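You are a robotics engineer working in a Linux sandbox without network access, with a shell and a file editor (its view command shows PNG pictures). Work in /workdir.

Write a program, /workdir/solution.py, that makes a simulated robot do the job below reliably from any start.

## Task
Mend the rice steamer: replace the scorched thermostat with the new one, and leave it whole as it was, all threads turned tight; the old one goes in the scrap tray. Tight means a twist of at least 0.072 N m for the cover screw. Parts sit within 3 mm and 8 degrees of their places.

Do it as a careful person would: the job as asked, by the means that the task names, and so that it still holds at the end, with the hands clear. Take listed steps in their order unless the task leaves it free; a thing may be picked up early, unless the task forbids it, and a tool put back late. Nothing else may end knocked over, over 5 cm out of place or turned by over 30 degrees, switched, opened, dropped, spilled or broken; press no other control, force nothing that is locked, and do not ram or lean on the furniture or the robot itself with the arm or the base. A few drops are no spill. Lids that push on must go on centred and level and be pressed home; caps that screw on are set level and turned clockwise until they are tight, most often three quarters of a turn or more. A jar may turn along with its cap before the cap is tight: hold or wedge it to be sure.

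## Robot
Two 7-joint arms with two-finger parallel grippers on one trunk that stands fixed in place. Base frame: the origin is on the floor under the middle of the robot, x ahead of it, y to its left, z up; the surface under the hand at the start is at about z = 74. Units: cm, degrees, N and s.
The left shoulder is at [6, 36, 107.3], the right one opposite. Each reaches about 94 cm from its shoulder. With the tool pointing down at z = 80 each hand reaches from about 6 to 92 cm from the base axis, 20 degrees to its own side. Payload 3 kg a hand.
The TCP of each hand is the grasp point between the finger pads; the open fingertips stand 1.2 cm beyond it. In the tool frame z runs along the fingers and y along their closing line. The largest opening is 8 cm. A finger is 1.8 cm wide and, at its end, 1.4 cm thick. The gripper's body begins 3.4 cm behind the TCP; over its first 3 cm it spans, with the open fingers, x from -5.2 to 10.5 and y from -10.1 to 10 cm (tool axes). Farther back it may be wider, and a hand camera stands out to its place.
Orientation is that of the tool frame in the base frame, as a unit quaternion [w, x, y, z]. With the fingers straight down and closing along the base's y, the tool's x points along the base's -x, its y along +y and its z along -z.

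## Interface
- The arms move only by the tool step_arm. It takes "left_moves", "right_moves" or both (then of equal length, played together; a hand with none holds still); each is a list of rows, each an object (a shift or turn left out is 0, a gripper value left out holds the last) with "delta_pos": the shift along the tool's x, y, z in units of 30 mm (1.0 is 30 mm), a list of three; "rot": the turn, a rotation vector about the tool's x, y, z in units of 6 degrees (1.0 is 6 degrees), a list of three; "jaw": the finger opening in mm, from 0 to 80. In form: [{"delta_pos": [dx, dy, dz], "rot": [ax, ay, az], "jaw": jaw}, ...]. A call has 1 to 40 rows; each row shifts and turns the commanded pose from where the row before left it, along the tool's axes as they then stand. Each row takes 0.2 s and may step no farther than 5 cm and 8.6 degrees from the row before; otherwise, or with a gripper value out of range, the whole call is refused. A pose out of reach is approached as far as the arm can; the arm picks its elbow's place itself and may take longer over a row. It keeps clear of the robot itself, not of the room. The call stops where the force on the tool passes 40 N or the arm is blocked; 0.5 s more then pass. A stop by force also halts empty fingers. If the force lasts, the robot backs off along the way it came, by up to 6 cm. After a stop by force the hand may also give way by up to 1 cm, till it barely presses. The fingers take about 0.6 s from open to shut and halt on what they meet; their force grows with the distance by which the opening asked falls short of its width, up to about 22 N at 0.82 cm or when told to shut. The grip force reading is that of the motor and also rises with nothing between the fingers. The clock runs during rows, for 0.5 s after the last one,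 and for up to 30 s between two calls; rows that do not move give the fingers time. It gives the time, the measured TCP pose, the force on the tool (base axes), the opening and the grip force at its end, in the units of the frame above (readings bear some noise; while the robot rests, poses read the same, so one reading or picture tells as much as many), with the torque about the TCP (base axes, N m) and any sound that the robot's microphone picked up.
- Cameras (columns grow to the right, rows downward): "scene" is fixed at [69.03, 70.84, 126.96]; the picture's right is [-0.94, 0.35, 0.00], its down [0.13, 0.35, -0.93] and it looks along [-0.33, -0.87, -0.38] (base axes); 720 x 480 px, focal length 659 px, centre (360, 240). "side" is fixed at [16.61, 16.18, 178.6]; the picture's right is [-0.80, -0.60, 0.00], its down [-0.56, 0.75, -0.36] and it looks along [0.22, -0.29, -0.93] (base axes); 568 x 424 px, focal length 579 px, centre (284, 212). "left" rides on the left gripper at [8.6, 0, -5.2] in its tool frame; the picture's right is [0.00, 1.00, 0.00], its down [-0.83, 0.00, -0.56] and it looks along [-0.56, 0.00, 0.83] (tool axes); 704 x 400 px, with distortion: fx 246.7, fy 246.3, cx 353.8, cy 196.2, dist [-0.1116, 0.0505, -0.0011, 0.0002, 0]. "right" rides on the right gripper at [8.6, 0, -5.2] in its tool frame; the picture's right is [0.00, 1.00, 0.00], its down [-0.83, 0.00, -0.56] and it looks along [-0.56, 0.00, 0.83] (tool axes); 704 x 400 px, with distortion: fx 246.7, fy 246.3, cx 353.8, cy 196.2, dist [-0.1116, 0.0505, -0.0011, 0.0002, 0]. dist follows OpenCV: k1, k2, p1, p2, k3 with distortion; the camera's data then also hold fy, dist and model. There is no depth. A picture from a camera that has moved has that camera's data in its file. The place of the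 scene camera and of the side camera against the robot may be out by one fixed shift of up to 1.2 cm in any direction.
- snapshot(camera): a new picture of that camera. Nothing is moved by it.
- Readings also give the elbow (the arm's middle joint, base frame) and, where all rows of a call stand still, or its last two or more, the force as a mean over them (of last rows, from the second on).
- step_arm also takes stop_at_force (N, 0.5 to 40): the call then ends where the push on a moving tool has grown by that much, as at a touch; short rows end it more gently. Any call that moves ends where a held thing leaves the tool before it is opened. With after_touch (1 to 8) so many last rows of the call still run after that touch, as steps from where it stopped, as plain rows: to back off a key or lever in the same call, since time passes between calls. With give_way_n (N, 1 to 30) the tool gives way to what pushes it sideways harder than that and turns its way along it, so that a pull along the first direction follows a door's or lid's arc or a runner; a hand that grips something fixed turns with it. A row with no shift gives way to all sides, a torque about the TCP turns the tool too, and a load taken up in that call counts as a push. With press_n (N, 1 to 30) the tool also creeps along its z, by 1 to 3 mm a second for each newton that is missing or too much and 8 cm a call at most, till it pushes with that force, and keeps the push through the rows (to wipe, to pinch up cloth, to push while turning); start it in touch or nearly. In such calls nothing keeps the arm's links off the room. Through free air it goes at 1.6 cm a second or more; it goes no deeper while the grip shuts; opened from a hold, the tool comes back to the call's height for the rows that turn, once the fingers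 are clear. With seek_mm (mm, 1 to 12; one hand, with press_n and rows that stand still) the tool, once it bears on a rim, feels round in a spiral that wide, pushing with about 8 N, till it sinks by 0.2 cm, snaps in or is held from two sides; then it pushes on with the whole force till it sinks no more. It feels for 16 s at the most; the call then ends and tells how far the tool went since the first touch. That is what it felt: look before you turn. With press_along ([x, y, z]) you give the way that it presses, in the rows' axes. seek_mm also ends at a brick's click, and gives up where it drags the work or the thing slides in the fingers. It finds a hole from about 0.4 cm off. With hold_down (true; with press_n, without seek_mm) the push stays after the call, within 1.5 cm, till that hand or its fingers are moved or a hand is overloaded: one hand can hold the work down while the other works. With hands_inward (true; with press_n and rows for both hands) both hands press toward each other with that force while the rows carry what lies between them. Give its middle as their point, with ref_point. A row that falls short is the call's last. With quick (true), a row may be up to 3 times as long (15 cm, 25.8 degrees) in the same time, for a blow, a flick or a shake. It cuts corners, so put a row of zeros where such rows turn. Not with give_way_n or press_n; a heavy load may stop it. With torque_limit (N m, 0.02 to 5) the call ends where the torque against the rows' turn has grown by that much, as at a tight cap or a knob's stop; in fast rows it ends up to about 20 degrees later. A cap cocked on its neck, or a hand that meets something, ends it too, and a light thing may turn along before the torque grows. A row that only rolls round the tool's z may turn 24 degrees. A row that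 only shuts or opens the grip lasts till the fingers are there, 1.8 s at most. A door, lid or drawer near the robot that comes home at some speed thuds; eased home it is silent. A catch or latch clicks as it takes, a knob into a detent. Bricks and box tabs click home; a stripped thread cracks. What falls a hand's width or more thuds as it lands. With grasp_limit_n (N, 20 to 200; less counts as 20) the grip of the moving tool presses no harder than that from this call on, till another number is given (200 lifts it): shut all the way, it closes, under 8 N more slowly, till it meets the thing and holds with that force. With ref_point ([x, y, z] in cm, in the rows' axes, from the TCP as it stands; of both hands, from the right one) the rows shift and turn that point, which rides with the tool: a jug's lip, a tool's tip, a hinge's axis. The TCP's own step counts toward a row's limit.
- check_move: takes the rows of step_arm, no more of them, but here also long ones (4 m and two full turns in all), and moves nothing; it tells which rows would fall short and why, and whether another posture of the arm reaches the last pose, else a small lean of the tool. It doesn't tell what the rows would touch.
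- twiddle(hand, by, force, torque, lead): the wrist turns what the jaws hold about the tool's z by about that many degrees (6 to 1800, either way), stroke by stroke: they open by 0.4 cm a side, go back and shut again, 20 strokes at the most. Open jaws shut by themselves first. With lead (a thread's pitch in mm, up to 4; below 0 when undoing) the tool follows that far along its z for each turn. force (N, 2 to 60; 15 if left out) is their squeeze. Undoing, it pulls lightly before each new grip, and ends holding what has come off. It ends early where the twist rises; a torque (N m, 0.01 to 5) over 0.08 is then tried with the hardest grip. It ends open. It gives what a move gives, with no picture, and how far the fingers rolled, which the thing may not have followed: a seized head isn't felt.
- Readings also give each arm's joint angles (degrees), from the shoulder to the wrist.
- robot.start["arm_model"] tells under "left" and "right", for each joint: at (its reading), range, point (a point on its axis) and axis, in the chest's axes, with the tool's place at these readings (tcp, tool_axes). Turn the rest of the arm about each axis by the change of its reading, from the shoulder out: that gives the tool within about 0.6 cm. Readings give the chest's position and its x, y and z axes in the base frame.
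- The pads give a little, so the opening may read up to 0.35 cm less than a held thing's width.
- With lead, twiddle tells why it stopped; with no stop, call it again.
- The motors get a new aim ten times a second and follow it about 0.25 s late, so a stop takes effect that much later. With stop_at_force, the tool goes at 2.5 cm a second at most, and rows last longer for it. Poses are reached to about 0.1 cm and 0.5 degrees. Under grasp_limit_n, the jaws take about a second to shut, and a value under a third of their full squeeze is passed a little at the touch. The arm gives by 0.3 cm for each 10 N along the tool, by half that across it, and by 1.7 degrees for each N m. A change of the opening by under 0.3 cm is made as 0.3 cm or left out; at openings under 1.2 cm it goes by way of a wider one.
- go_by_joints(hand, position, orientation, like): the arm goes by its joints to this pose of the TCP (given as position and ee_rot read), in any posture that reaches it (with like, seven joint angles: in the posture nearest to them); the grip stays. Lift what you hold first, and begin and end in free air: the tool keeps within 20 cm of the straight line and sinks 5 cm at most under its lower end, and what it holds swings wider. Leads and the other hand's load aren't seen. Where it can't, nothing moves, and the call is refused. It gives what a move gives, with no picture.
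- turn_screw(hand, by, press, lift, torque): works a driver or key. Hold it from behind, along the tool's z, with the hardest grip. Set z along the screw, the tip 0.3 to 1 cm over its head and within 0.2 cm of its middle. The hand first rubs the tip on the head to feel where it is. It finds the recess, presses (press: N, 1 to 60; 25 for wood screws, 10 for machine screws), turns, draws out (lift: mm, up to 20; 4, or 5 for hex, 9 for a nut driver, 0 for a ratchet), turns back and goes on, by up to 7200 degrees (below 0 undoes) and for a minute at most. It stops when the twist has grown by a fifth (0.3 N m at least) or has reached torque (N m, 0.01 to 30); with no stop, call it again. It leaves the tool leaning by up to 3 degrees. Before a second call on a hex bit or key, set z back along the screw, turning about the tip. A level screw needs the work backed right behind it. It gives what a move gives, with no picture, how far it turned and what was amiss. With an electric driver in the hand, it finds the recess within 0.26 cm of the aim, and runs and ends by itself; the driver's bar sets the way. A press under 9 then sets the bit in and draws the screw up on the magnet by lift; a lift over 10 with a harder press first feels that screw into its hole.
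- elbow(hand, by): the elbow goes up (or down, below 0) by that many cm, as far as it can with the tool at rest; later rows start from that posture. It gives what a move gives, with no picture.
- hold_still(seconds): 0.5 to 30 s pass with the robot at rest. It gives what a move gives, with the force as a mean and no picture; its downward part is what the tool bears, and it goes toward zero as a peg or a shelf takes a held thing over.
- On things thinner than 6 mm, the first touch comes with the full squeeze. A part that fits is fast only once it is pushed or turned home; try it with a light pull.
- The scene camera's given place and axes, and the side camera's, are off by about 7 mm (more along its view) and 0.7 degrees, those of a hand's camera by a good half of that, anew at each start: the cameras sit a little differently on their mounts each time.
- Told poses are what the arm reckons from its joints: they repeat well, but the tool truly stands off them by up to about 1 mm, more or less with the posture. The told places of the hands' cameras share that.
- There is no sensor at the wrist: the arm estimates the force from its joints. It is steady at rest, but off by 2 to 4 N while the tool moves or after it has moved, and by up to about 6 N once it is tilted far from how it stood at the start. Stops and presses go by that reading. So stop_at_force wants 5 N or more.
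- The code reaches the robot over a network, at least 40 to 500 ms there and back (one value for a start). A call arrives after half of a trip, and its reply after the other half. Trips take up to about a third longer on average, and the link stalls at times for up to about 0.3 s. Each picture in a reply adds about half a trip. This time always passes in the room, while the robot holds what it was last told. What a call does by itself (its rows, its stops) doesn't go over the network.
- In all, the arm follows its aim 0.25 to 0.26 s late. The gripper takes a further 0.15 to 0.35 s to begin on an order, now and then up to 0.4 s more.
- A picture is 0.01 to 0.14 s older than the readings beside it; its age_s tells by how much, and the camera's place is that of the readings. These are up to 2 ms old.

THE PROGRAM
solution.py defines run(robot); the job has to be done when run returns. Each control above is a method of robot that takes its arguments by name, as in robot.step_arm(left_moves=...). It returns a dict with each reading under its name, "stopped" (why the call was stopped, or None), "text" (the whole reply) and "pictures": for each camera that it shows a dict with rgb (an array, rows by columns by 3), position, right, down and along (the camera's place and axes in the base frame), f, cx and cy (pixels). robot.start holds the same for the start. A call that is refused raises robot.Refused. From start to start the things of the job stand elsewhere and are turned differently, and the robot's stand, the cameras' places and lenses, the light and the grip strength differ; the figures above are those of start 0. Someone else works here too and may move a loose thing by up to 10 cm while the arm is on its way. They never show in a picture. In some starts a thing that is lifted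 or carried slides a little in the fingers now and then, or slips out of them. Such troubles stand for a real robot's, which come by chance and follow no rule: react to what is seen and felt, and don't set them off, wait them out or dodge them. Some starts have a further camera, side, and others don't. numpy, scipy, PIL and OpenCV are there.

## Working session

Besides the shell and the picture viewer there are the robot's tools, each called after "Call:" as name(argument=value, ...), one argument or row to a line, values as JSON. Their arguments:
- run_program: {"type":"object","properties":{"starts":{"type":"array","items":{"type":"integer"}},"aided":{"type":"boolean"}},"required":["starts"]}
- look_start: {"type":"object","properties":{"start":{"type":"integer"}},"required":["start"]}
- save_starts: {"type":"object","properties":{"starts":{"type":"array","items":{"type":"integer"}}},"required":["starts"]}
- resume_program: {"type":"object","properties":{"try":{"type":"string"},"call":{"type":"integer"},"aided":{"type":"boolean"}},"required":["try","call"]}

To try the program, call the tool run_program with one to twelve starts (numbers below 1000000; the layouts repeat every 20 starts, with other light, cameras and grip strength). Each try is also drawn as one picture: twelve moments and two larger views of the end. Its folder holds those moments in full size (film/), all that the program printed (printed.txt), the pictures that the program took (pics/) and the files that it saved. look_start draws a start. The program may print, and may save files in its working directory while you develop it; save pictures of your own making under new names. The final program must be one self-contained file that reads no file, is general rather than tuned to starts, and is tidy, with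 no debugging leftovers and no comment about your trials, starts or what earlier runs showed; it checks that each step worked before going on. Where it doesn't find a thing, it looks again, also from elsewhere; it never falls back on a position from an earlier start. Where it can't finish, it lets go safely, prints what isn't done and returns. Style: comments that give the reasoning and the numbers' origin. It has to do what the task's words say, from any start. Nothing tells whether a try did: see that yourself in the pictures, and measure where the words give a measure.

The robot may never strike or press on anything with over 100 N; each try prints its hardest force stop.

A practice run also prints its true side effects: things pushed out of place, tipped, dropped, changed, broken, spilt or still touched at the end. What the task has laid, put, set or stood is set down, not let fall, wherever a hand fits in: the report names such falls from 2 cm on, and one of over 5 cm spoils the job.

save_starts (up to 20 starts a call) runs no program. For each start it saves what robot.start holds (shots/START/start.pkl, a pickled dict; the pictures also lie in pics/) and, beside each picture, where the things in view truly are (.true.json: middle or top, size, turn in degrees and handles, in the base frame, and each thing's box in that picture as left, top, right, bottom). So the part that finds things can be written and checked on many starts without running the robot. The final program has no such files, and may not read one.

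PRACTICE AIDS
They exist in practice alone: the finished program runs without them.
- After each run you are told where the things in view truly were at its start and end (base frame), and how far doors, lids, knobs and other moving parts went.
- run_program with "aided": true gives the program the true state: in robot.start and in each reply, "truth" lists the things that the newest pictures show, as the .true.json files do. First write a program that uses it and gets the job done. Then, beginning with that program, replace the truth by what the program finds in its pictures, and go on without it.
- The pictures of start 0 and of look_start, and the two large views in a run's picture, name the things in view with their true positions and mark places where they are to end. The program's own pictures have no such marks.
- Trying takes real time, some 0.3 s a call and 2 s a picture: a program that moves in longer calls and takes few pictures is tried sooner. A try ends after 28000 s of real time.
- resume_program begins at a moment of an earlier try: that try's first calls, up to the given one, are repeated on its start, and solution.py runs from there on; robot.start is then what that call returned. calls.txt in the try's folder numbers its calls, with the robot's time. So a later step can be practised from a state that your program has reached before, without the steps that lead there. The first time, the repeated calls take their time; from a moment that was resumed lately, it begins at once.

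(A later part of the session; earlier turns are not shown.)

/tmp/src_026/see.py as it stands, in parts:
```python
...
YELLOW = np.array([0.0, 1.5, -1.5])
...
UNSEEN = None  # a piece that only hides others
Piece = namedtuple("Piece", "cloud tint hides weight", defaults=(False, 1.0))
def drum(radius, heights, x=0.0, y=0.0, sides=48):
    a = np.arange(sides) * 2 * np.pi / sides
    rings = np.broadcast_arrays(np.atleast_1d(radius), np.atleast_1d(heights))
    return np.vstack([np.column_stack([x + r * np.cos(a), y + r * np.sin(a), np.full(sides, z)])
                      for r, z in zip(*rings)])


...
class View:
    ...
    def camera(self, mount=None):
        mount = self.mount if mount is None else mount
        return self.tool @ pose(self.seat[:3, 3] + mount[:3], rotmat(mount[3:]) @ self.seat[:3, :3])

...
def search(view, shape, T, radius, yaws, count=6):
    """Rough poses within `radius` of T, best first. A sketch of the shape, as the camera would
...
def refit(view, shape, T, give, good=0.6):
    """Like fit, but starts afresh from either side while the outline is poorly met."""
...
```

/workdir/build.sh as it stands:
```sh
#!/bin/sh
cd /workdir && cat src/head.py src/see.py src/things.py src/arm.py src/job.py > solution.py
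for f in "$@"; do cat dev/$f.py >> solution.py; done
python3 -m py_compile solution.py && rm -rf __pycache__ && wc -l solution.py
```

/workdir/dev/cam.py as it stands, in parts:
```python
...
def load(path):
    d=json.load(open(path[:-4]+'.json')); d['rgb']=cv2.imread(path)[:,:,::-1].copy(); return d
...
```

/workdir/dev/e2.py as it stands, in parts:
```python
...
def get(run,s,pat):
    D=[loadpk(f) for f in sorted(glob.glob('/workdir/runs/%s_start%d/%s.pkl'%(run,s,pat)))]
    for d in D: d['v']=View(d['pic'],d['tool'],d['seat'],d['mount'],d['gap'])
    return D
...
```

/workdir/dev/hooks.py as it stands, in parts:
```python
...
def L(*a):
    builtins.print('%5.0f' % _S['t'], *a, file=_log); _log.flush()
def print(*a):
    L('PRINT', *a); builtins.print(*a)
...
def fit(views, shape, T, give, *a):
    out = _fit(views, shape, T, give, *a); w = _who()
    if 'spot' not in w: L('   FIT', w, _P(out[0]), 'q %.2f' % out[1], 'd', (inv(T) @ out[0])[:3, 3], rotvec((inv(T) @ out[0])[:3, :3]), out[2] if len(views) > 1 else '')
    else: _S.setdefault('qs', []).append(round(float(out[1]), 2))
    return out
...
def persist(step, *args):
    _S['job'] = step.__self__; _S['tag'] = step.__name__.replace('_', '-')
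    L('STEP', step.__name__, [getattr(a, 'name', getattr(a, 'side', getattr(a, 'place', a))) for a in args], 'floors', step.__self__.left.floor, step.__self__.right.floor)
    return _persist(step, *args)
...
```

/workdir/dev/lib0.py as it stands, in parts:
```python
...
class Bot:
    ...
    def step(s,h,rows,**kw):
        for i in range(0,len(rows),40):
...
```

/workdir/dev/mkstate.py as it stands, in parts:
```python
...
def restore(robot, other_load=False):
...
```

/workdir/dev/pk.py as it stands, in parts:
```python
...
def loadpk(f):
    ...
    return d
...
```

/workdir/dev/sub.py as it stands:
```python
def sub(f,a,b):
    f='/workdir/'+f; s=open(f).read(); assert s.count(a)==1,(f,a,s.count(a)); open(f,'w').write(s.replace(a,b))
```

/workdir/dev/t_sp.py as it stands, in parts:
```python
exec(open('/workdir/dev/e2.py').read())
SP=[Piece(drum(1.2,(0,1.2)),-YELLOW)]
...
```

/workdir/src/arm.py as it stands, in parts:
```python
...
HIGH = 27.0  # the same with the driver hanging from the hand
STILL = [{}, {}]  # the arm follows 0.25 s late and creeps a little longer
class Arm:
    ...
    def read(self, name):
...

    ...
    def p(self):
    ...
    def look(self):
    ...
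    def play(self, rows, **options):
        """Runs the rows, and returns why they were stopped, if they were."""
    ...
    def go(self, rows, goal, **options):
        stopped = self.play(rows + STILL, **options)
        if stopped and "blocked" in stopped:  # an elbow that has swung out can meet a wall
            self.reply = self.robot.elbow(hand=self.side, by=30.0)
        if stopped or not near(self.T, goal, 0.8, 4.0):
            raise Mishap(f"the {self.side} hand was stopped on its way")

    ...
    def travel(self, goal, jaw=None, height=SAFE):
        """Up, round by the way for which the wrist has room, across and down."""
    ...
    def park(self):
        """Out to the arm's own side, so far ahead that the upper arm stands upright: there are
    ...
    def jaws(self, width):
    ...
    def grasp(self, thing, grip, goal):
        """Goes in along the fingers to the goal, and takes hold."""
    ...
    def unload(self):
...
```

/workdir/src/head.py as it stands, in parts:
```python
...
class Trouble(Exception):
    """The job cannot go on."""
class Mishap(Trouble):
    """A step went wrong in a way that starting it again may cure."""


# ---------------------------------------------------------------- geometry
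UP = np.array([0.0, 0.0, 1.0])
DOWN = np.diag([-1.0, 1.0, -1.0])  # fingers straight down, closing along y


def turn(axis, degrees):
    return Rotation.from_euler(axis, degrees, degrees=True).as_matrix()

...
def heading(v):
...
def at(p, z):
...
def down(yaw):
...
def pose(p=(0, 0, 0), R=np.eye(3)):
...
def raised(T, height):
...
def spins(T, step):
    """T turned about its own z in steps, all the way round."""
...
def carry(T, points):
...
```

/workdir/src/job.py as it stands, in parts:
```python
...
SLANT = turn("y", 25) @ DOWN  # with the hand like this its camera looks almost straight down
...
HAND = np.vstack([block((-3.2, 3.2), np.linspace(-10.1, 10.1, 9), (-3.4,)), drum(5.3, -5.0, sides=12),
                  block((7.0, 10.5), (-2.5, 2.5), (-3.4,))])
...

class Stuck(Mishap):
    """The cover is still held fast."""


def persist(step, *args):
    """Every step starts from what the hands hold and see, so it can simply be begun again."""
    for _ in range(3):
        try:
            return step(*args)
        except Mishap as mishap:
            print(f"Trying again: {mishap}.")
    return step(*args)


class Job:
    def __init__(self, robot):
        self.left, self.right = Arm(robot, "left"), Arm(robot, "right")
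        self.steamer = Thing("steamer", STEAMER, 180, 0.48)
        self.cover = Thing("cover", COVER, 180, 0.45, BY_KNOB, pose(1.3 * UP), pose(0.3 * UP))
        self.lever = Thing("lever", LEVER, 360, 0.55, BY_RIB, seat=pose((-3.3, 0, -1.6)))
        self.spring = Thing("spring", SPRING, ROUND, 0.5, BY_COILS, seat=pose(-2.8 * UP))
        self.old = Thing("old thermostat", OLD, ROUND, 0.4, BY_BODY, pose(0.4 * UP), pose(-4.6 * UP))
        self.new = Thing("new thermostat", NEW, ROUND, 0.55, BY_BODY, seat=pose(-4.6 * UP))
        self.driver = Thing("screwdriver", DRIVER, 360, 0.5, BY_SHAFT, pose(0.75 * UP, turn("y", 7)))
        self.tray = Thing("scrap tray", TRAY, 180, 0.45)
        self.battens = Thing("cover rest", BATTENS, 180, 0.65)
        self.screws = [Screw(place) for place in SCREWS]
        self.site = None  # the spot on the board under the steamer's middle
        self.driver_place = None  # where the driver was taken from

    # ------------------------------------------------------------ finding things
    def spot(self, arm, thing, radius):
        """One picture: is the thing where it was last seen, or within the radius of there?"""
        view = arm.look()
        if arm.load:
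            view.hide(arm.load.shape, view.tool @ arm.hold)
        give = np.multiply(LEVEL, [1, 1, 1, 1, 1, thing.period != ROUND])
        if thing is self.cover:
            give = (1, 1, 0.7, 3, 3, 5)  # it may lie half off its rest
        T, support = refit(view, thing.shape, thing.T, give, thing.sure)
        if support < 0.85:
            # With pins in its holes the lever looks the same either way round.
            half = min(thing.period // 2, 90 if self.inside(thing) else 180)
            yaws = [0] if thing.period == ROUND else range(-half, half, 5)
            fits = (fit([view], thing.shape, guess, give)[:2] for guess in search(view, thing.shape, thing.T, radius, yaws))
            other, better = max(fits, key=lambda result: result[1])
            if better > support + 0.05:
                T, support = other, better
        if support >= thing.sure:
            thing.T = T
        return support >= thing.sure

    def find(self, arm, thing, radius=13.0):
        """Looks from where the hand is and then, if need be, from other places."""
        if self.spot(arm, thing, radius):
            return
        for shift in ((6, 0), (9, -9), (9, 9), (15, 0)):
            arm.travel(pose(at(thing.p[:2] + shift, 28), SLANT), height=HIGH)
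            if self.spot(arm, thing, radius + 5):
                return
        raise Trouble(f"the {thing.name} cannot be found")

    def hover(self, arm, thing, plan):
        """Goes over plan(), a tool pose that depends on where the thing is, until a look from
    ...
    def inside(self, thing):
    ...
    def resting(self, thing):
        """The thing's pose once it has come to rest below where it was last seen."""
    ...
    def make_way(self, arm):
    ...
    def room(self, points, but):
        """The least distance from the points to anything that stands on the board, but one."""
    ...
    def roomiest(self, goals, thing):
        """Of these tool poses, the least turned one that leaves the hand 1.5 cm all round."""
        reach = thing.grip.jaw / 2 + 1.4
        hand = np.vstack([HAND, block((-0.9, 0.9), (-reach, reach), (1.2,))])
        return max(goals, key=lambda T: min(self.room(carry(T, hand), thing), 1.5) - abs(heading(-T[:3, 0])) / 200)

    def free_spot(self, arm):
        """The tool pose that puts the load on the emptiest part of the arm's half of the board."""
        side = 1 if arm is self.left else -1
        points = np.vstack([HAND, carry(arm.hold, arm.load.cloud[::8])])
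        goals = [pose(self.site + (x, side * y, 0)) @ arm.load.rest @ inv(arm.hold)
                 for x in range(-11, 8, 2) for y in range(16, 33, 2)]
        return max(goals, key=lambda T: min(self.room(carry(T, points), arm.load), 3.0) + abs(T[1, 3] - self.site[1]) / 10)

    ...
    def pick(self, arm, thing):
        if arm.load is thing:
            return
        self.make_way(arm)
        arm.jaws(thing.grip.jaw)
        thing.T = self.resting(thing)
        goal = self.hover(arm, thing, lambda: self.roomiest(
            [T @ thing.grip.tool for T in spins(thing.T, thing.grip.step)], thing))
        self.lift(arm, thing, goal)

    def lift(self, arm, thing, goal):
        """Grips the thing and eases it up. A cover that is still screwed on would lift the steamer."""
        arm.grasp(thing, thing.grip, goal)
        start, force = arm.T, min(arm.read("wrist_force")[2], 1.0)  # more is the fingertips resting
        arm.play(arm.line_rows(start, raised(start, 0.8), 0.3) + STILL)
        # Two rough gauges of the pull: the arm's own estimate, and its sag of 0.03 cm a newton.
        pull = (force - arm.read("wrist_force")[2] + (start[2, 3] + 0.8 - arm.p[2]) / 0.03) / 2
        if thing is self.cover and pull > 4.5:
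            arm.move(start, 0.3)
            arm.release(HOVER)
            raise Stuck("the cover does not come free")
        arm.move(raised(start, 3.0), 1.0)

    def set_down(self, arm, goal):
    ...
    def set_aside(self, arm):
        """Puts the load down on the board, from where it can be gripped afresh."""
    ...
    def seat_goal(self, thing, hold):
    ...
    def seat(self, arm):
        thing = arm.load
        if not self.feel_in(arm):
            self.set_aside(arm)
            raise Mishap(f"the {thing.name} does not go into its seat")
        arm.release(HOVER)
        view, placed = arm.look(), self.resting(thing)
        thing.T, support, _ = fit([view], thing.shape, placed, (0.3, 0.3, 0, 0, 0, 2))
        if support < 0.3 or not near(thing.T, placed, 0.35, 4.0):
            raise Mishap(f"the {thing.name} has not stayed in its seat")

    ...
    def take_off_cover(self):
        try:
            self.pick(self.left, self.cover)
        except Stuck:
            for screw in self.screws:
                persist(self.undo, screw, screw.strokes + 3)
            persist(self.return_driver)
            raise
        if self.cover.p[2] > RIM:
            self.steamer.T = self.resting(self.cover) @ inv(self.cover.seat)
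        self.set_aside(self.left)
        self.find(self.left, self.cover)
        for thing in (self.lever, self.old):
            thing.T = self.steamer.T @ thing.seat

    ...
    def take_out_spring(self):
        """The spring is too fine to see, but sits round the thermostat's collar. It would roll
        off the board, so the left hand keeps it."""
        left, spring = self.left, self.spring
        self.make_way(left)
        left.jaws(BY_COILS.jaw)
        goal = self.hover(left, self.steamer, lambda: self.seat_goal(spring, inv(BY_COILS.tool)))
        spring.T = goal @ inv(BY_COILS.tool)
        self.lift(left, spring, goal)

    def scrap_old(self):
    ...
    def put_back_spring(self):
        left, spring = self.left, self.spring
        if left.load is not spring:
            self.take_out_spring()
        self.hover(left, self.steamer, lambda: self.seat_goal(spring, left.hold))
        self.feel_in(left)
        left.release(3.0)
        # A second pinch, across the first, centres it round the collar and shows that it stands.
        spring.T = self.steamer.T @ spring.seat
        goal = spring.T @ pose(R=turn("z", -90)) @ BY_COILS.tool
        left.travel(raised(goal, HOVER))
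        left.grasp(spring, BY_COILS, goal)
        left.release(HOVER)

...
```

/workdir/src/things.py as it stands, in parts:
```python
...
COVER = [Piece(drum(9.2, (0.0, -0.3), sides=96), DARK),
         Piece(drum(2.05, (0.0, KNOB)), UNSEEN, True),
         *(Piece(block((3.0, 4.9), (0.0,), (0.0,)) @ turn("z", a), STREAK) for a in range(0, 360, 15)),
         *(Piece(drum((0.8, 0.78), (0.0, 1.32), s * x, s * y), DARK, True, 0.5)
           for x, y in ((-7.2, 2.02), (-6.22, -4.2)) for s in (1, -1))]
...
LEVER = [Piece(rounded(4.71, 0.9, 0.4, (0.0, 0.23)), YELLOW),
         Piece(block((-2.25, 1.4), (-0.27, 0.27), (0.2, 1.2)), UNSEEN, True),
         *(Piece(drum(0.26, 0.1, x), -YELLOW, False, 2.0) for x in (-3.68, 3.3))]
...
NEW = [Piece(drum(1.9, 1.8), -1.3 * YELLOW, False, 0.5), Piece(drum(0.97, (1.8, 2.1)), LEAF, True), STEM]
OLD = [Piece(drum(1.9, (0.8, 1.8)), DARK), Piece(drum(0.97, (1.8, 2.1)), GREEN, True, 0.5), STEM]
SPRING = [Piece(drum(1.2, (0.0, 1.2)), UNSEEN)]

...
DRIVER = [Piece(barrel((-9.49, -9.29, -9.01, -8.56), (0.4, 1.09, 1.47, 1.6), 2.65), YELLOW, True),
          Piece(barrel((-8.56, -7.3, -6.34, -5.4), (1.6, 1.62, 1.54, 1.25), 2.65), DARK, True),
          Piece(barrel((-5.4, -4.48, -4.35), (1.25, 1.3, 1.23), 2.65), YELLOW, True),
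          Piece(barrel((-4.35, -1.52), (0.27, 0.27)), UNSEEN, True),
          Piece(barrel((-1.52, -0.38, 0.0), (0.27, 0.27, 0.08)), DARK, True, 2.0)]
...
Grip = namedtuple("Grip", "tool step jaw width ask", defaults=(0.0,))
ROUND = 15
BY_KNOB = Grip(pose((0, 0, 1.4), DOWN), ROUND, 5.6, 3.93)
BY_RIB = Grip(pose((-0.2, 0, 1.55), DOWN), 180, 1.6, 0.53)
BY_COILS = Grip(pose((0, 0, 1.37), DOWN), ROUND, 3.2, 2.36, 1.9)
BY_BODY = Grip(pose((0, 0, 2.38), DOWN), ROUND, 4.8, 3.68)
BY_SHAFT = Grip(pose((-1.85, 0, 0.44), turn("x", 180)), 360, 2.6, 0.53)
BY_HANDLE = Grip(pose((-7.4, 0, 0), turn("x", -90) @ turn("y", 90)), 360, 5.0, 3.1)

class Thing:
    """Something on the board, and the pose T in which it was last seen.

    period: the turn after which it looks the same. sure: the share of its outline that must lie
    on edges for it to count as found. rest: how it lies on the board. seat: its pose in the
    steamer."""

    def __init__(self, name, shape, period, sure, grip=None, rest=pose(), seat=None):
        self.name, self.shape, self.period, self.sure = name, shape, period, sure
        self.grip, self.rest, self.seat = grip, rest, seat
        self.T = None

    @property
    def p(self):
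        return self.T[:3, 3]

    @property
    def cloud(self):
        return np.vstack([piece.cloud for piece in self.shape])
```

View /workdir/pics/sp4.png

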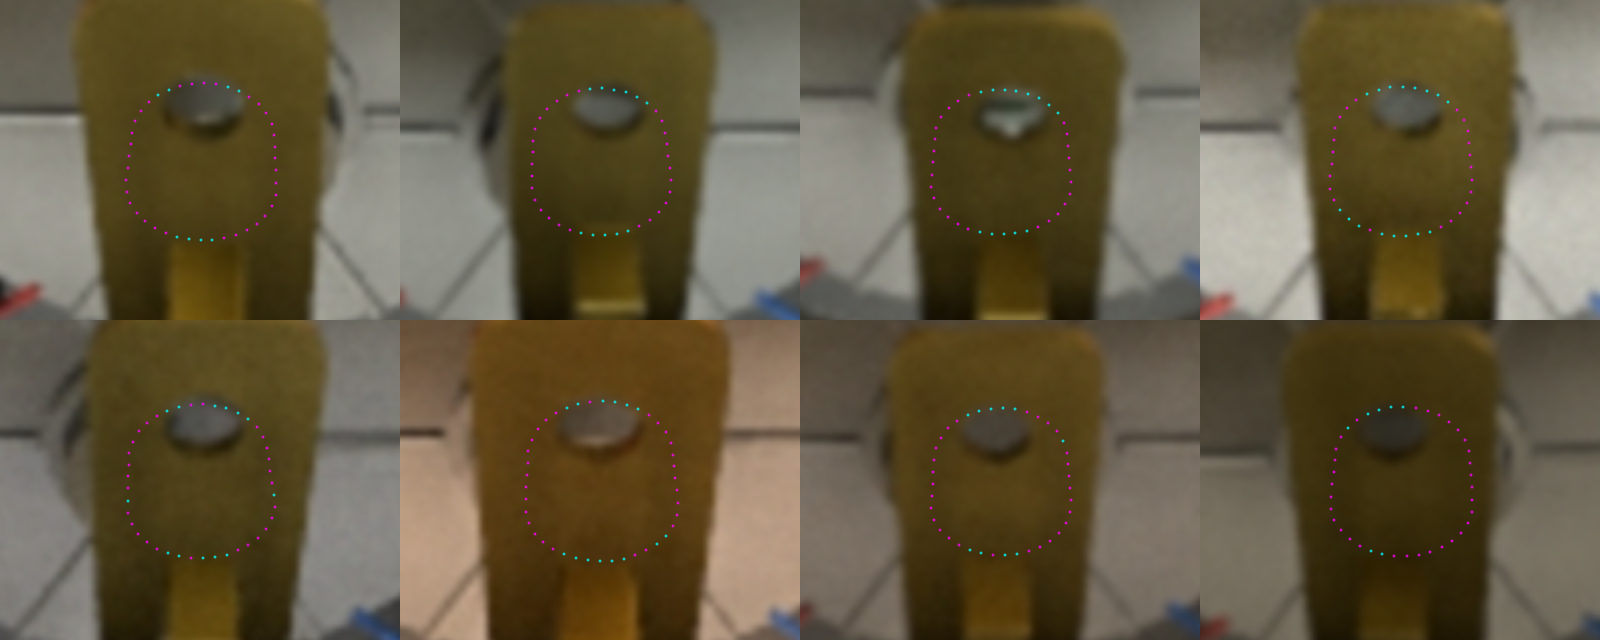

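```bash
cd /workdir && cp -r src src_033 && python3 - <<'E'
exec(open('/workdir/dev/sub.py').read())
# ---- head
sub('src/head.py','''    """A step went wrong in a way that starting it again may cure."""
''','''    """A step went wrong in a way that starting it again may cure."""


class Halted(Mishap):
    """A hand did not get to where it was sent."""


class Stuck(Mishap):
    """The cover is still held fast."""
''')
sub('src/job.py','''class Stuck(Mishap):
    """The cover is still held fast."""


''','')
sub('src/arm.py','raise Mishap(f"the {self.side} hand was stopped on its way")','raise Halted(f"the {self.side} hand was stopped on its way")')
# ---- things
sub('src/things.py','SPRING = [Piece(drum(1.2, (0.0, 1.2)), UNSEEN)]','SPRING = [Piece(drum(1.2, (0.0, 1.2)), -YELLOW)]')
sub('src/things.py','BY_COILS = Grip(pose((0, 0, 1.37), DOWN), ROUND, 3.2, 2.36, 1.9)','BY_COILS = Grip(pose((0, 0, 1.37), DOWN), ROUND, 4.2, 2.36, 1.9)')
sub('src/things.py','''BY_BODY = Grip(''','''BY_RIB_ENDS = Grip(pose((-0.42, 0, 1.55), down(90)), 180, 5.0, 3.62)
BY_BODY = Grip(''')
sub('src/things.py','''class Thing:
    """Something on the board, and the pose T in which it was last seen.

    period: the turn after which it looks the same. sure: the share of its outline that must lie
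    on edges for it to count as found. rest: how it lies on the board. seat: its pose in the
    steamer."""

    def __init__(self, name, shape, period, sure, grip=None, rest=pose(), seat=None):
        self.name, self.shape, self.period, self.sure = name, shape, period, sure
        self.grip, self.rest, self.seat = grip, rest, seat
        self.T = None
''','''def leaning(grip):
    """The grip with the hand leant toward its camera, as far as that stays off the board. This
    takes the wrist 2 cm from a wall. The fingertips rise by as much as their corners would sink."""
    return grip._replace(tool=grip.tool @ pose(0.9 * UP, turn("y", -20)) @ pose(-1.2 * UP))


class Thing:
    """Something on the board, and the pose T in which it was last seen.

    period: the turn after which it looks the same. sure: the share of its outline that must lie
    on edges for it to count as found. grips: its usual grip, then those for tight places.
    rest: how it lies on the board. seat: its pose in the steamer."""

    def __init__(self, name, shape, period, sure, grips=(), rest=pose(), seat=None):
        self.name, self.shape, self.period, self.sure = name, shape, period, sure
        self.grips, self.rest, self.seat = grips, rest, seat
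        self.T = None
''')
sub('src/job.py','''        self.cover = Thing("cover", COVER, 180, 0.45, BY_KNOB, pose(1.3 * UP), pose(0.3 * UP))
        self.lever = Thing("lever", LEVER, 360, 0.55, BY_RIB, seat=pose((-3.3, 0, -1.6)))
        self.spring = Thing("spring", SPRING, ROUND, 0.5, BY_COILS, seat=pose(-2.8 * UP))
        self.old = Thing("old thermostat", OLD, ROUND, 0.4, BY_BODY, pose(0.4 * UP), pose(-4.6 * UP))
        self.new = Thing("new thermostat", NEW, ROUND, 0.55, BY_BODY, seat=pose(-4.6 * UP))
        self.driver = Thing("screwdriver", DRIVER, 360, 0.5, BY_SHAFT, pose(0.75 * UP, turn("y", 7)))
''','''        self.cover = Thing("cover", COVER, 180, 0.45, [BY_KNOB], pose(1.3 * UP), pose(0.3 * UP))
        self.lever = Thing("lever", LEVER, 360, 0.55, LEVER_GRIPS, seat=pose((-3.3, 0, -1.6)))
        self.spring = Thing("spring", SPRING, ROUND, 0.5, SPRING_GRIPS, seat=pose(-2.8 * UP))
        self.old = Thing("old thermostat", OLD, ROUND, 0.4, THERMOSTAT_GRIPS, pose(0.4 * UP), pose(-4.6 * UP))
        self.new = Thing("new thermostat", NEW, ROUND, 0.55, THERMOSTAT_GRIPS, seat=pose(-4.6 * UP))
        self.driver = Thing("screwdriver", DRIVER, 360, 0.5, [BY_SHAFT], pose(0.75 * UP, turn("y", 7)))
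''')
sub('src/things.py','''pose(-1.2 * UP))


class Thing:''','''pose(-1.2 * UP))


LEVER_GRIPS = [BY_RIB, leaning(BY_RIB), leaning(BY_RIB_ENDS)]
SPRING_GRIPS = [BY_COILS, leaning(BY_COILS)]
THERMOSTAT_GRIPS = [BY_BODY, leaning(BY_BODY._replace(tool=raised(BY_BODY.tool, -0.6)))]


class Thing:''')
# ---- job
sub('src/job.py','''    for _ in range(3):
        try:
            return step(*args)''','''    for _ in range(5):
        try:
            return step(*args)''')
sub('src/job.py','''    def spot(self, arm, thing, radius):
        """One picture: is the thing where it was last seen, or within the radius of there?"""
        view = arm.look()
''','''    def looks(self, thing):
        """In the steamer, the new thermostat's top is as grey as what is round it."""
        return NEW[1:] if thing is self.new and self.inside(thing) else thing.shape

    def spot(self, arm, thing, radius):
        """One picture: is the thing where it was last seen, or within the radius of there?"""
        if thing is self.spring and self.inside(thing):  # hard to make out there, but the stem holds it
            seen = self.spot(arm, self.steamer, radius)
            thing.T = self.steamer.T @ thing.seat
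            return seen
        view, shape = arm.look(), self.looks(thing)
''')
sub('src/job.py','refit(view, thing.shape, thing.T, give, thing.sure)','refit(view, shape, thing.T, give, thing.sure)')
sub('src/job.py','fits = (fit([view], thing.shape, guess, give)[:2] for guess in search(view, thing.shape, thing.T, radius, yaws))','fits = (fit([view], shape, guess, give)[:2] for guess in search(view, shape, thing.T, radius, yaws))')
sub('src/job.py','''            arm.travel(pose(at(thing.p[:2] + shift, 28), SLANT), height=HIGH)
            if self.spot''','''            with suppress(Halted):  # at the end of the arm's reach, a place near by does as well
                arm.travel(pose(at(thing.p[:2] + shift, 28), SLANT), height=HIGH)
            if self.spot''')
sub('src/job.py','reach = thing.grip.jaw / 2 + 1.4','reach = thing.grips[0].jaw / 2 + 1.4')
sub('src/job.py','''    def free_spot(self, arm):
        """The tool pose that puts the load on the emptiest part of the arm's half of the board."""
        side = 1 if arm is self.left else -1
        points = np.vstack([HAND, carry(arm.hold, arm.load.cloud[::8])])
        goals = [pose(self.site + (x, side * y, 0)) @ arm.load.rest @ inv(arm.hold)
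                 for x in range(-11, 8, 2) for y in range(16, 33, 2)]
''','''    def choose_grip(self, thing):
        """The first of the thing's grips for which there is room, and the tool's pose in it."""
        for grip in thing.grips:
            goal = self.roomiest([T @ grip.tool for T in spins(thing.T, grip.step)], thing)
            if self.inside(thing) or self.room(carry(goal, HAND), thing) > (0.2 if grip is not thing.grips[-1] else -0.3):
                return grip, goal
        raise Trouble(f"there is no room for a hand at the {thing.name}")

    def free_spot(self, arm):
        """The tool pose that puts the load on the emptiest part of the arm's half of the board.
        The board reaches 36 cm to either side, but there are pegs in its left corner."""
        points = np.vstack([HAND, carry(arm.hold, arm.load.cloud[::8])])
        goals = [pose(self.site + (x, y, 0)) @ arm.load.rest @ inv(arm.hold) for x in range(-11, 8, 2)
                 for y in (range(16, 27, 2) if arm is self.left else range(-32, -15, 2))]
''')
sub('src/job.py','''        if arm.load is thing:
            return
        self.make_way(arm)
        arm.jaws(thing.grip.jaw)
        thing.T = self.resting(thing)
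        goal = self.hover(arm, thing, lambda: self.roomiest(
            [T @ thing.grip.tool for T in spins(thing.T, thing.grip.step)], thing))
        self.lift(arm, thing, goal)

    def lift(self, arm, thing, goal):
        """Grips the thing and eases it up. A cover that is still screwed on would lift the steamer."""
        arm.grasp(thing, thing.grip, goal)
''','''        if arm.load is thing:
            arm.play(STILL)  # only a fresh reading shows that it is still held
            return
        self.make_way(arm)
        arm.jaws(thing.grips[0].jaw)
        last, thing.T = thing.p, self.resting(thing)
        if last[2] > thing.p[2] + 3.0:  # it has fallen, and may have gone anywhere
            self.find(arm, thing)
        self.hover(arm, thing, lambda: self.choose_grip(thing)[1])
        grip, goal = self.choose_grip(thing)
        if grip is thing.grips[0]:
            self.lift(arm, thing, grip, goal)
        else:
            arm.jaws(grip.jaw)
            self.lift(arm, thing, grip, goal)
            self.set_aside(arm)
            raise Mishap(f"the {thing.name} first had to be moved into the open")

    def lift(self, arm, thing, grip, goal):
        """Grips the thing and eases it up. A cover that is still screwed on would lift the steamer."""
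        arm.grasp(thing, grip, goal)
''')
sub('src/job.py','''fit([view], thing.shape, placed, (0.3, 0.3, 0, 0, 0, 2))
        if support < 0.3 or''','''fit([view], self.looks(thing), placed, (0.3, 0.3, 0, 0, 0, 2))
        if support < thing.sure or''')
sub('src/job.py','''        for thing in (self.lever, self.old):
''','''        for thing in (self.lever, self.spring, self.old):
''')
sub('src/job.py','''        """The spring is too fine to see, but sits round the thermostat's collar. It would roll
        off the board, so the left hand keeps it."""
        left, spring = self.left, self.spring
        self.make_way(left)
        left.jaws(BY_COILS.jaw)
        goal = self.hover(left, self.steamer, lambda: self.seat_goal(spring, inv(BY_COILS.tool)))
        spring.T = goal @ inv(BY_COILS.tool)
        self.lift(left, spring, goal)
''','''        """The left hand keeps the spring while the right one swaps the thermostats."""
        self.pick(self.left, self.spring)
        self.left.park()
''')
sub('src/job.py','''        if left.load is not spring:
            self.take_out_spring()
''','''        self.pick(left, spring)
''')
E
grep -h "FIT.*seat" runs/03[13]_start*/log.txt | awk '{for(i=1;i<=NF;i++) if($i=="q") print $3, $(i+1)}' | sort | awk '{a[$1]=a[$1]" "$2} END{for(k in a) print k, a[k]}'
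cat > dev/t_room.py <<'E'
exec(open('/workdir/dev/e2.py').read())
class R: pass
def mkjob(d):
    import types
    Arm.__init__=lambda s,r,side: setattr(s,'side',side)
    j=Job(None)
    for k,T in d['things'].items(): getattr(j,k).T=T
    j.site=at(j.steamer.p,0); return j
if __name__=='__main__':
  for run,S in (('031',range(120,132)),('033',(132,133,134,135,136,137,138,139,142,146,148,149))):
    for s in S:
        o=str(s)
        for pat,k in (('v*l_undo_hand_over',None),('v*r_tighten_spot','driver'),('v*r_put-in_spot','new'),('v*r_put-in_spot','lever'),('v*put-back-cover_spot','cover')):
            F=sorted(glob.glob('/workdir/runs/%s_start%d/%s.pkl'%(run,s,pat)))
            if not F or not k: continue
            j=mkjob(loadpk(F[0])); t=getattr(j,k); g,goal=j.choose_grip(t)
            o+=' | %s %d %.2f y%.0f'%(k,[x is g for x in t.grips].index(True),j.room(carry(goal,HAND),t),heading(-goal[:3,0]))
        print(o)
E
python3 dev/t_room.py
```

```text
put_back_cover/seat  0.92 0.94 0.95 0.95 0.95 0.95 0.96 0.96 0.96 0.96 0.96 0.96 0.96 0.96 0.96 0.96 0.96 0.96 0.96 0.97 0.97 0.97
put_in/seat  0.40 0.41 0.42 0.43 0.43 0.44 0.45 0.46 0.46 0.48 0.49 0.49 0.49 0.50 0.50 0.51 0.51 0.51 0.51 0.52 0.52 0.52 0.71 0.75 0.76 0.78 0.79 0.79 0.80 0.80 0.80 0.80 0.81 0.82 0.82 0.83 0.83 0.84 0.84 0.85 0.85 0.85 0.88 0.90
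120 | driver 0 0.71 y89 | new 0 2.32 y-15 | lever 0 1.27 y0 | cover 0 1.96 y0
121 | driver 0 0.71 y89 | new 0 1.78 y90 | lever 0 2.15 y0 | cover 0 1.96 y-0
122 | driver 0 0.71 y89 | new 0 2.20 y-15 | lever 0 2.15 y-0 | cover 0 2.18 y0
123 | driver 0 0.71 y90 | new 0 1.68 y-15 | lever 0 2.15 y-0 | cover 0 2.23 y0
124 | driver 0 0.71 y89 | new 0 1.08 y-0 | lever 0 2.15 y0 | cover 0 1.88 y-0
125 | driver 0 0.71 y89 | new 0 2.10 y-15 | lever 0 1.28 y-0 | cover 0 2.15 y0
126 | driver 0 0.71 y89 | new 0 1.44 y-0 | lever 0 2.15 y-0 | cover 0 2.12 y0
127 | driver 0 1.07 y90 | new 0 1.05 y-0 | lever 0 2.15 y-0 | cover 0 2.08 y-0
128 | driver 0 0.71 y90 | new 0 1.25 y-15 | lever 0 1.71 y0 | cover 0 2.06 y0
129 | driver 0 0.71 y89 | new 0 2.10 y-0 | lever 0 2.15 y-0 | cover 0 2.09 y0
130 | driver 0 0.71 y89 | new 0 1.78 y90 | lever 0 2.15 y-0 | cover 0 2.02 y0
131 | driver 0 0.71 y89 | new 0 1.64 y90 | lever 0 2.15 y-0 | cover 0 1.87 y0
132 | driver 0 0.71 y89 | new 0 2.21 y-15 | lever 0 1.54 y-0 | cover 0 2.08 y0
133 | driver 0 0.71 y90 | new 0 1.84 y-15 | lever 0 1.05 y-0 | cover 0 1.98 y-0
134 | driver 0 1.31 y89 | new 0 2.15 y-15 | lever 0 2.15 y-0 | cover 0 2.13 y0
135 | driver 0 0.71 y89 | new 0 1.69 y90 | lever 0 1.58 y-0 | cover 0 2.02 y0
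136 | driver 0 0.71 y89 | new 0 1.01 y-15 | lever 0 2.15 y0 | cover 0 2.12 y-0
137 | driver 0 0.71 y89 | new 0 2.49 y-30 | lever 0 1.05 y0 | cover 0 2.09 y-0
138 | driver 0 0.71 y89 | new 0 2.86 y-0 | lever 0 1.94 y0 | cover 0 2.00 y-0
139 | driver 0 0.71 y90 | new 0 1.62 y-0 | lever 0 1.05 y-0 | cover 0 2.08 y-0
142 | driver 0 0.71 y90 | new 0 2.39 y-15 | lever 0 2.15 y-0 | cover 0 2.08 y-0
146 | new 0 1.54 y-0 | lever 0 2.15 y0
148 | new 0 1.21 y-15 | lever 0 1.73 y-0
149 | driver 0 0.71 y89 | new 0 1.97 y-0 | lever 0 2.15 y-0 | cover 0 2.27 y0
```

```bash
cd /workdir && python3 - <<'E'
exec(open('/workdir/dev/sub.py').read())
sub('src/job.py',' > (0.2 if grip is not thing.grips[-1] else -0.3):',' > 0.1:')
E
grep -n "STEP take_out_lever" -B3 runs/033_start148/log.txt | cut -c1-200; awk '$2>470 && $2<520' runs/033_start148/calls.txt | head -40
```

```text
393-  503     l set_down/release/move n5 [55.36 37.05  8.22] y0.0 F [ 1.  -1.7  1.1] Tz -0.12 gap 5.61 J[ 4 16 -4] J7 -2.6 E[ 23  36 135]   
394-  503    LOOK v049_l_take-off-cover_spot drift 0.049
395-  503   SPOT cover [55.32 37.09  1.34] y-0.1 l0.2 moved 0.10 [0.94] 0.2s bottom [55.3, 37.1, 77.1] y-90.0 t0
396:  503 STEP take_out_lever [] floors 75.27 75.26
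242 472.3 s step_arm
243 473.6 s step_arm
244 476.4 s step_arm
245 476.6 s snapshot
246 479.2 s step_arm
247 480.5 s step_arm
248 482.5 s step_arm
249 483.8 s step_arm
250 485.3 s step_arm
251 486.8 s step_arm
252 487.7 s step_arm
253 489.3 s step_arm
254 490.9 s step_arm
255 493.4 s step_arm
256 495.5 s step_arm
257 498.9 s step_arm
258 500.1 s step_arm
259 501.6 s step_arm
260 503.2 s step_arm
261 503.4 s snapshot
262 506.1 s step_arm
263 507.5 s step_arm
264 512.2 s step_arm
265 513.4 s step_arm
266 513.6 s snapshot
267 516.5 s step_arm
268 517.8 s step_arm
269 519.8 s step_arm
```

```bash
cd /workdir && python3 dev/mkstate.py 033 148 v049 && cat > dev/x6.py <<'E'

def _drop(arm, p):
    arm.travel(pose(p, arm.T[:3, :3]))
    load = arm.load; arm.unload(); arm.jaws(arm.held_by.jaw); arm.play(STILL); arm.jaws(0.0)
    L('DROPPED', load.name, p)
def run(robot):
    job = restore(robot); l, r = job.left, job.right
    job.cover.T = job.resting(job.cover)
    for t in (job.lever, job.spring, job.old): t.T = job.steamer.T @ t.seat
    try:
        job.pick(r, job.lever); _drop(r, job.site + (-1.5, -14.0, 18))
        persist(job.take_out_lever)
        job.pick(l, job.spring); _drop(l, job.site + (0, 0, 21))
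        persist(job.take_out_spring)
        _drop(l, job.site + (-8, 13, 22))
        persist(job.scrap_old)
        persist(job.put_in, job.new)
        persist(job.put_back_spring)
        persist(job.put_in, job.lever)
    except Exception:
        L(traceback.format_exc()); builtins.print(traceback.format_exc()[-900:])
    L('END')
E
./build.sh hooks st x6
```

```text
1313 solution.py
```

Call:
resume_program(
  try="033_start148",
  call=261,
  aided=true,
)

```text
start 148: the program ran to its end; ended at 538 s after 22 calls; force stops 0; side effects: none; picture: runs/035_start148/film.png
truly, at the start (base frame, cm): new thermostat middle [59.1, -5.9, 77.1], turned 124.0 degrees; rice steamer bottom cover middle [52.8, 13.5, 90.7], turned -90.0 degrees; cover screw middle [52.8, 21.1, 89.9], turned -90.0 degrees; scrap top [42.8, -12.0, 75.6], turned -90.0 degrees; upturned rice steamer middle [51.7, 13.5, 82.9], turned -90.0 degrees; rice steamer job board middle [49.8, 13.5, 75.1], turned -90.0 degrees; stubby screwdriver middle [36.8, 5.0, 76.8], turned -90.0 degrees; scrap tray middle [42.8, -12.0, 76.6], turned -90.0 degrees
truly, at the end (base frame, cm): new thermostat middle [59.1, -5.9, 77.1], turned 124.0 degrees; thermostat spring middle [52.9, 13.5, 87.6], turned -89.0 degrees; switch lever middle [51.3, -0.5, 75.8], turned -90.0 degrees; rice steamer bottom cover middle [55.3, 37.1, 77.1], turned -90.0 degrees; cover screw middle [55.3, 44.6, 76.3], turned 64.0 degrees; cover screw middle [55.4, 29.4, 76.3], turned -123.0 degrees; scorched thermostat middle [52.9, 13.5, 87.1], turned -89.0 degrees; scrap top [42.8, -12.0, 75.6], turned -90.0 degrees; upturned rice steamer middle [51.8, 13.5, 82.9], turned -90.0 degrees;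 scrap tray middle [42.8, -12.0, 76.6], turned -90.0 degrees; stubby screwdriver middle [36.8, 5.0, 76.8], turned -90.0 degrees; rice steamer job board middle [49.8, 13.5, 75.1], turned -90.0 degrees; rice steamer leaflet middle [85.0, -13.9, 87.3], turned -90.0 degrees
^^^^^^^^^^^^^^^^^^^^
  File "solution.py", line 1262, in persist
    return _persist(step, *args)
  File "solution.py", line 656, in persist
    return step(*args)
  File "solution.py", line 1099, in take_out_lever
    self.pick(self.right, self.lever)
    ~~~~~~~~~^^^^^^^^^^^^^^^^^^^^^^^^
  File "solution.py", line 789, in pick
    self.hover(arm, thing, lambda: self.choose_grip(thing)[1])
    ~~~~~~~~~~^^^^^^^^^^^^^^^^^^^^^^^^^^^^^^^^^^^^^^^^^^^^^^^^
  File "solution.py", line 724, in hover
    over = raised(plan(), HOVER)
                  ~~~~^^
  File "solution.py", line 789, in <lambda>
    self.hover(arm, thing, lambda: self.choose_grip(thing)[1])
                                   ~~~~~~~~~~~~~~~~^^^^^^^
  File "solution.py", line 769, in choose_grip
    raise Trouble(f"there is no room for a hand at the {thing.name}")
<run_path>.Trouble: there is no room for a hand at the lever
```

```bash
cd /workdir && grep -v "^ *File\|^    \|^  \S" runs/035_start148/log.txt | cut -c1-250 | tail -5; grep "SPOT\|MISS\|DROP" runs/035_start148/log.txt | cut -c1-250; cat > dev/t_room2.py <<'E'
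exec(open('/workdir/dev/t_room.py').read().split("if __name__")[0])
d=loadpk(sorted(glob.glob('/workdir/runs/035_start148/v*.pkl'))[-1]); j=mkjob(d)
print({k:T[:3,3] for k,T in d['things'].items() if T is not None})
j.lever.T=pose((51.3,-0.5,0))
for g in j.lever.grips:
    for T in spins(j.lever.T,g.step):
        goal=T@g.tool; P=carry(goal,HAND); r=[j.room(P[i:i+1],j.lever) for i in range(len(P))]; i=np.argmin(r)
        print('yaw %.0f'%heading(-goal[:3,0]),r[i],P[i],HAND[i])
E
python3 dev/t_room2.py
```

```text
<run_path>.Trouble: there is no room for a hand at the lever

  515   SPOT lever [49.42 13.56 13.  ] y0.5 l0.0 moved 0.18 [0.69, 0.67, 0.44, 0.46, 0.34, 0.43, 0.25] 0.6s lever [49.6, 13.5, 88.8] y-89.0 t0
  536 DROPPED lever [50.92 -0.51 18.  ]
  537   SPOT lever [51.08 -0.38  0.  ] y0.2 l0.0 moved 0.06 [0.86] 0.0s lever [51.3, -0.5, 75.8] y-90.0 t0
{'steamer': array([52.88, 13.51, 14.6 ]), 'cover': array([55.38, 37.02,  1.3 ]), 'lever': array([51.14, -0.42,  0.  ]), 'spring': array([52.88, 13.51, 11.8 ]), 'old': array([52.88, 13.51, 10.  ]), 'new': array([59.05, -5.83,  0.  ]), 'driver': array([36.53,  0.33,  0.75]), 'tray': array([ 42.76, -11.88,   0.  ]), 'battens': array([55.33, 37.09,  0.  ])}
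yaw -0 -5.122623239818171 [54.3   9.6   4.95] [-3.2 10.1 -3.4]
yaw 180 -4.9710143339302935 [54.7   9.6   4.95] [  3.2 -10.1  -3.4]
yaw -0 -5.358763920076084 [52.53  9.6   6.07] [-3.2 10.1 -3.4]
yaw 180 -4.469109147603682 [50.07  9.6   6.07] [ -3.2 -10.1  -3.4]
yaw 90 -0.021878403026961646 [58.45 -5.08  3.88] [ 3.2  -7.57 -3.4 ]
yaw -90 -6.383981551142529 [54.22 10.94  1.38] [10.5  2.5 -3.4]
```

```bash
cd /workdir && python3 - <<'E'
exec(open('/workdir/dev/sub.py').read())
s=open('/workdir/src/things.py').read()
a=s.index('def leaning(grip):'); b=s.index('class Thing:')
s=s[:a]+'''def leaning(grip, angle):
    """The grip with the hand leant toward its camera. At 20 degrees the camera just clears the
    board, and the wrist is 2 cm farther from a wall. The fingertips' corners keep their height."""
    tips = (1.2 - 0.9 * np.sin(np.radians(angle))) * UP
    return grip._replace(tool=grip.tool @ pose(tips, turn("y", -angle)) @ pose(-1.2 * UP))


LEVER_GRIPS = [leaning(grip, angle) for angle in (0, 10, 20) for grip in (BY_RIB, BY_RIB_ENDS)]
SPRING_GRIPS = [leaning(BY_COILS, angle) for angle in (0, 10, 20)]
THERMOSTAT_GRIPS = [BY_BODY, leaning(BY_FOOT, 10), leaning(BY_FOOT, 20)]


'''+s[b:]
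open('/workdir/src/things.py','w').write(s)
sub('src/things.py','BY_SHAFT = Grip(','BY_FOOT = Grip(pose((0, 0, 1.8), DOWN), ROUND, 4.8, 3.68)\nBY_SHAFT = Grip(')
E
python3 dev/t_room2.py; ./build.sh hooks st x6
```

```text
{'steamer': array([52.88, 13.51, 14.6 ]), 'cover': array([55.38, 37.02,  1.3 ]), 'lever': array([51.14, -0.42,  0.  ]), 'spring': array([52.88, 13.51, 11.8 ]), 'old': array([52.88, 13.51, 10.  ]), 'new': array([59.05, -5.83,  0.  ]), 'driver': array([36.53,  0.33,  0.75]), 'tray': array([ 42.76, -11.88,   0.  ]), 'battens': array([55.33, 37.09,  0.  ])}
yaw -0 -5.122623239818171 [54.3   9.6   4.95] [-3.2 10.1 -3.4]
yaw 180 -4.9710143339302935 [54.7   9.6   4.95] [  3.2 -10.1  -3.4]
yaw 90 -0.506807265639669 [50.88  2.7   4.95] [-3.2  0.  -3.4]
yaw -90 -5.526720518654753 [54.22 10.    4.95] [10.5  2.5 -3.4]
yaw -0 -5.337156255867715 [53.45  9.6   5.59] [-3.2 10.1 -3.4]
yaw 180 -4.603193145827314 [55.45  9.6   4.48] [  3.2 -10.1  -3.4]
yaw 90 0.3405678205718082 [50.88  1.85  5.59] [-3.2  0.  -3.4]
yaw -90 -6.115160773965684 [54.22 10.64  3.21] [10.5  2.5 -3.4]
yaw -0 -5.358763920076084 [52.53  9.6   6.07] [-3.2 10.1 -3.4]
yaw 180 -4.469109147603682 [50.07  9.6   6.07] [ -3.2 -10.1  -3.4]
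yaw 90 -0.014060274033859788 [58.45 -5.08  3.89] [ 3.2  -7.57 -3.4 ]
yaw -90 -6.383981551142529 [54.22 10.94  1.39] [10.5  2.5 -3.4]
1315 solution.py
```

Call:
resume_program(
  try="033_start148",
  call=261,
  aided=true,
)

```text
start 148: the program ran to its end; ended at 637 s after 87 calls; force stops 0; side effects: none; picture: runs/036_start148/film.png
truly, at the start (base frame, cm): new thermostat middle [59.1, -5.9, 77.1], turned 124.0 degrees; rice steamer bottom cover middle [52.8, 13.5, 90.7], turned -90.0 degrees; cover screw middle [52.8, 21.1, 89.9], turned -90.0 degrees; scrap top [42.8, -12.0, 75.6], turned -90.0 degrees; upturned rice steamer middle [51.7, 13.5, 82.9], turned -90.0 degrees; rice steamer job board middle [49.8, 13.5, 75.1], turned -90.0 degrees; stubby screwdriver middle [36.8, 5.0, 76.8], turned -90.0 degrees; scrap tray middle [42.8, -12.0, 76.6], turned -90.0 degrees
truly, at the end (base frame, cm): new thermostat middle [59.1, -5.9, 77.1], turned 124.0 degrees; thermostat spring middle [52.9, 13.5, 87.6], turned -90.0 degrees; switch lever middle [58.5, -9.8, 75.8], turned -84.0 degrees; rice steamer bottom cover middle [55.3, 37.1, 77.1], turned -90.0 degrees; cover screw middle [55.3, 44.6, 76.3], turned 64.0 degrees; cover screw middle [55.4, 29.4, 76.3], turned -123.0 degrees; scorched thermostat middle [52.9, 13.5, 87.1], turned -90.0 degrees; scrap top [42.8, -12.0, 75.6], turned -90.0 degrees; scrap tray middle [42.8, -12.0, 76.6], turned -90.0 degrees; upturned rice steamer middle [51.8, 13.5, 82.9], turned -90.0 degrees; rice steamer job board middle [49.8, 13.5, 75.1], turned -90.0 degrees; rice steamer leaflet middle [85.0, -13.9, 87.3], turned -90.0 degrees; stubby screwdriver middle [36.8, 5.0, 76.8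], turned -90.0 degrees
Trying again: the lever first had to be moved into the open.
Trying again: the right hand was stopped on its way.
Trying again: the right hand was stopped on its way.
Trying again: the right hand was stopped on its way.
Trying again: the right hand was stopped on its way.
urn _persist(step, *args)
  File "solution.py", line 661, in persist
    return step(*args)
  File "solution.py", line 1101, in take_out_lever
    self.pick(self.right, self.lever)
    ~~~~~~~~~^^^^^^^^^^^^^^^^^^^^^^^^
  File "solution.py", line 794, in pick
    self.lift(arm, thing, grip, goal)
    ~~~~~~~~~^^^^^^^^^^^^^^^^^^^^^^^^
  File "solution.py", line 803, in lift
    arm.grasp(thing, grip, goal)
    ~~~~~~~~~^^^^^^^^^^^^^^^^^^^
  File "solution.py", line 593, in grasp
    self.move(goal, 0.5, stop_at_force=8.0)
    ~~~~~~~~~^^^^^^^^^^^^^^^^^^^^^^^^^^^^^^
  File "solution.py", line 515, in move
    self.go(self.line_rows(self.T, goal, pace), goal, **options)
    ~~~~~~~^^^^^^^^^^^^^^^^^^^^^^^^^^^^^^^^^^^^^^^^^^^^^^^^^^^^^
  File "solution.py", line 512, in go
    raise Halted(f"the {self.side} hand was stopped on its way")
<run_path>.Halted: the right hand was stopped on its way
```

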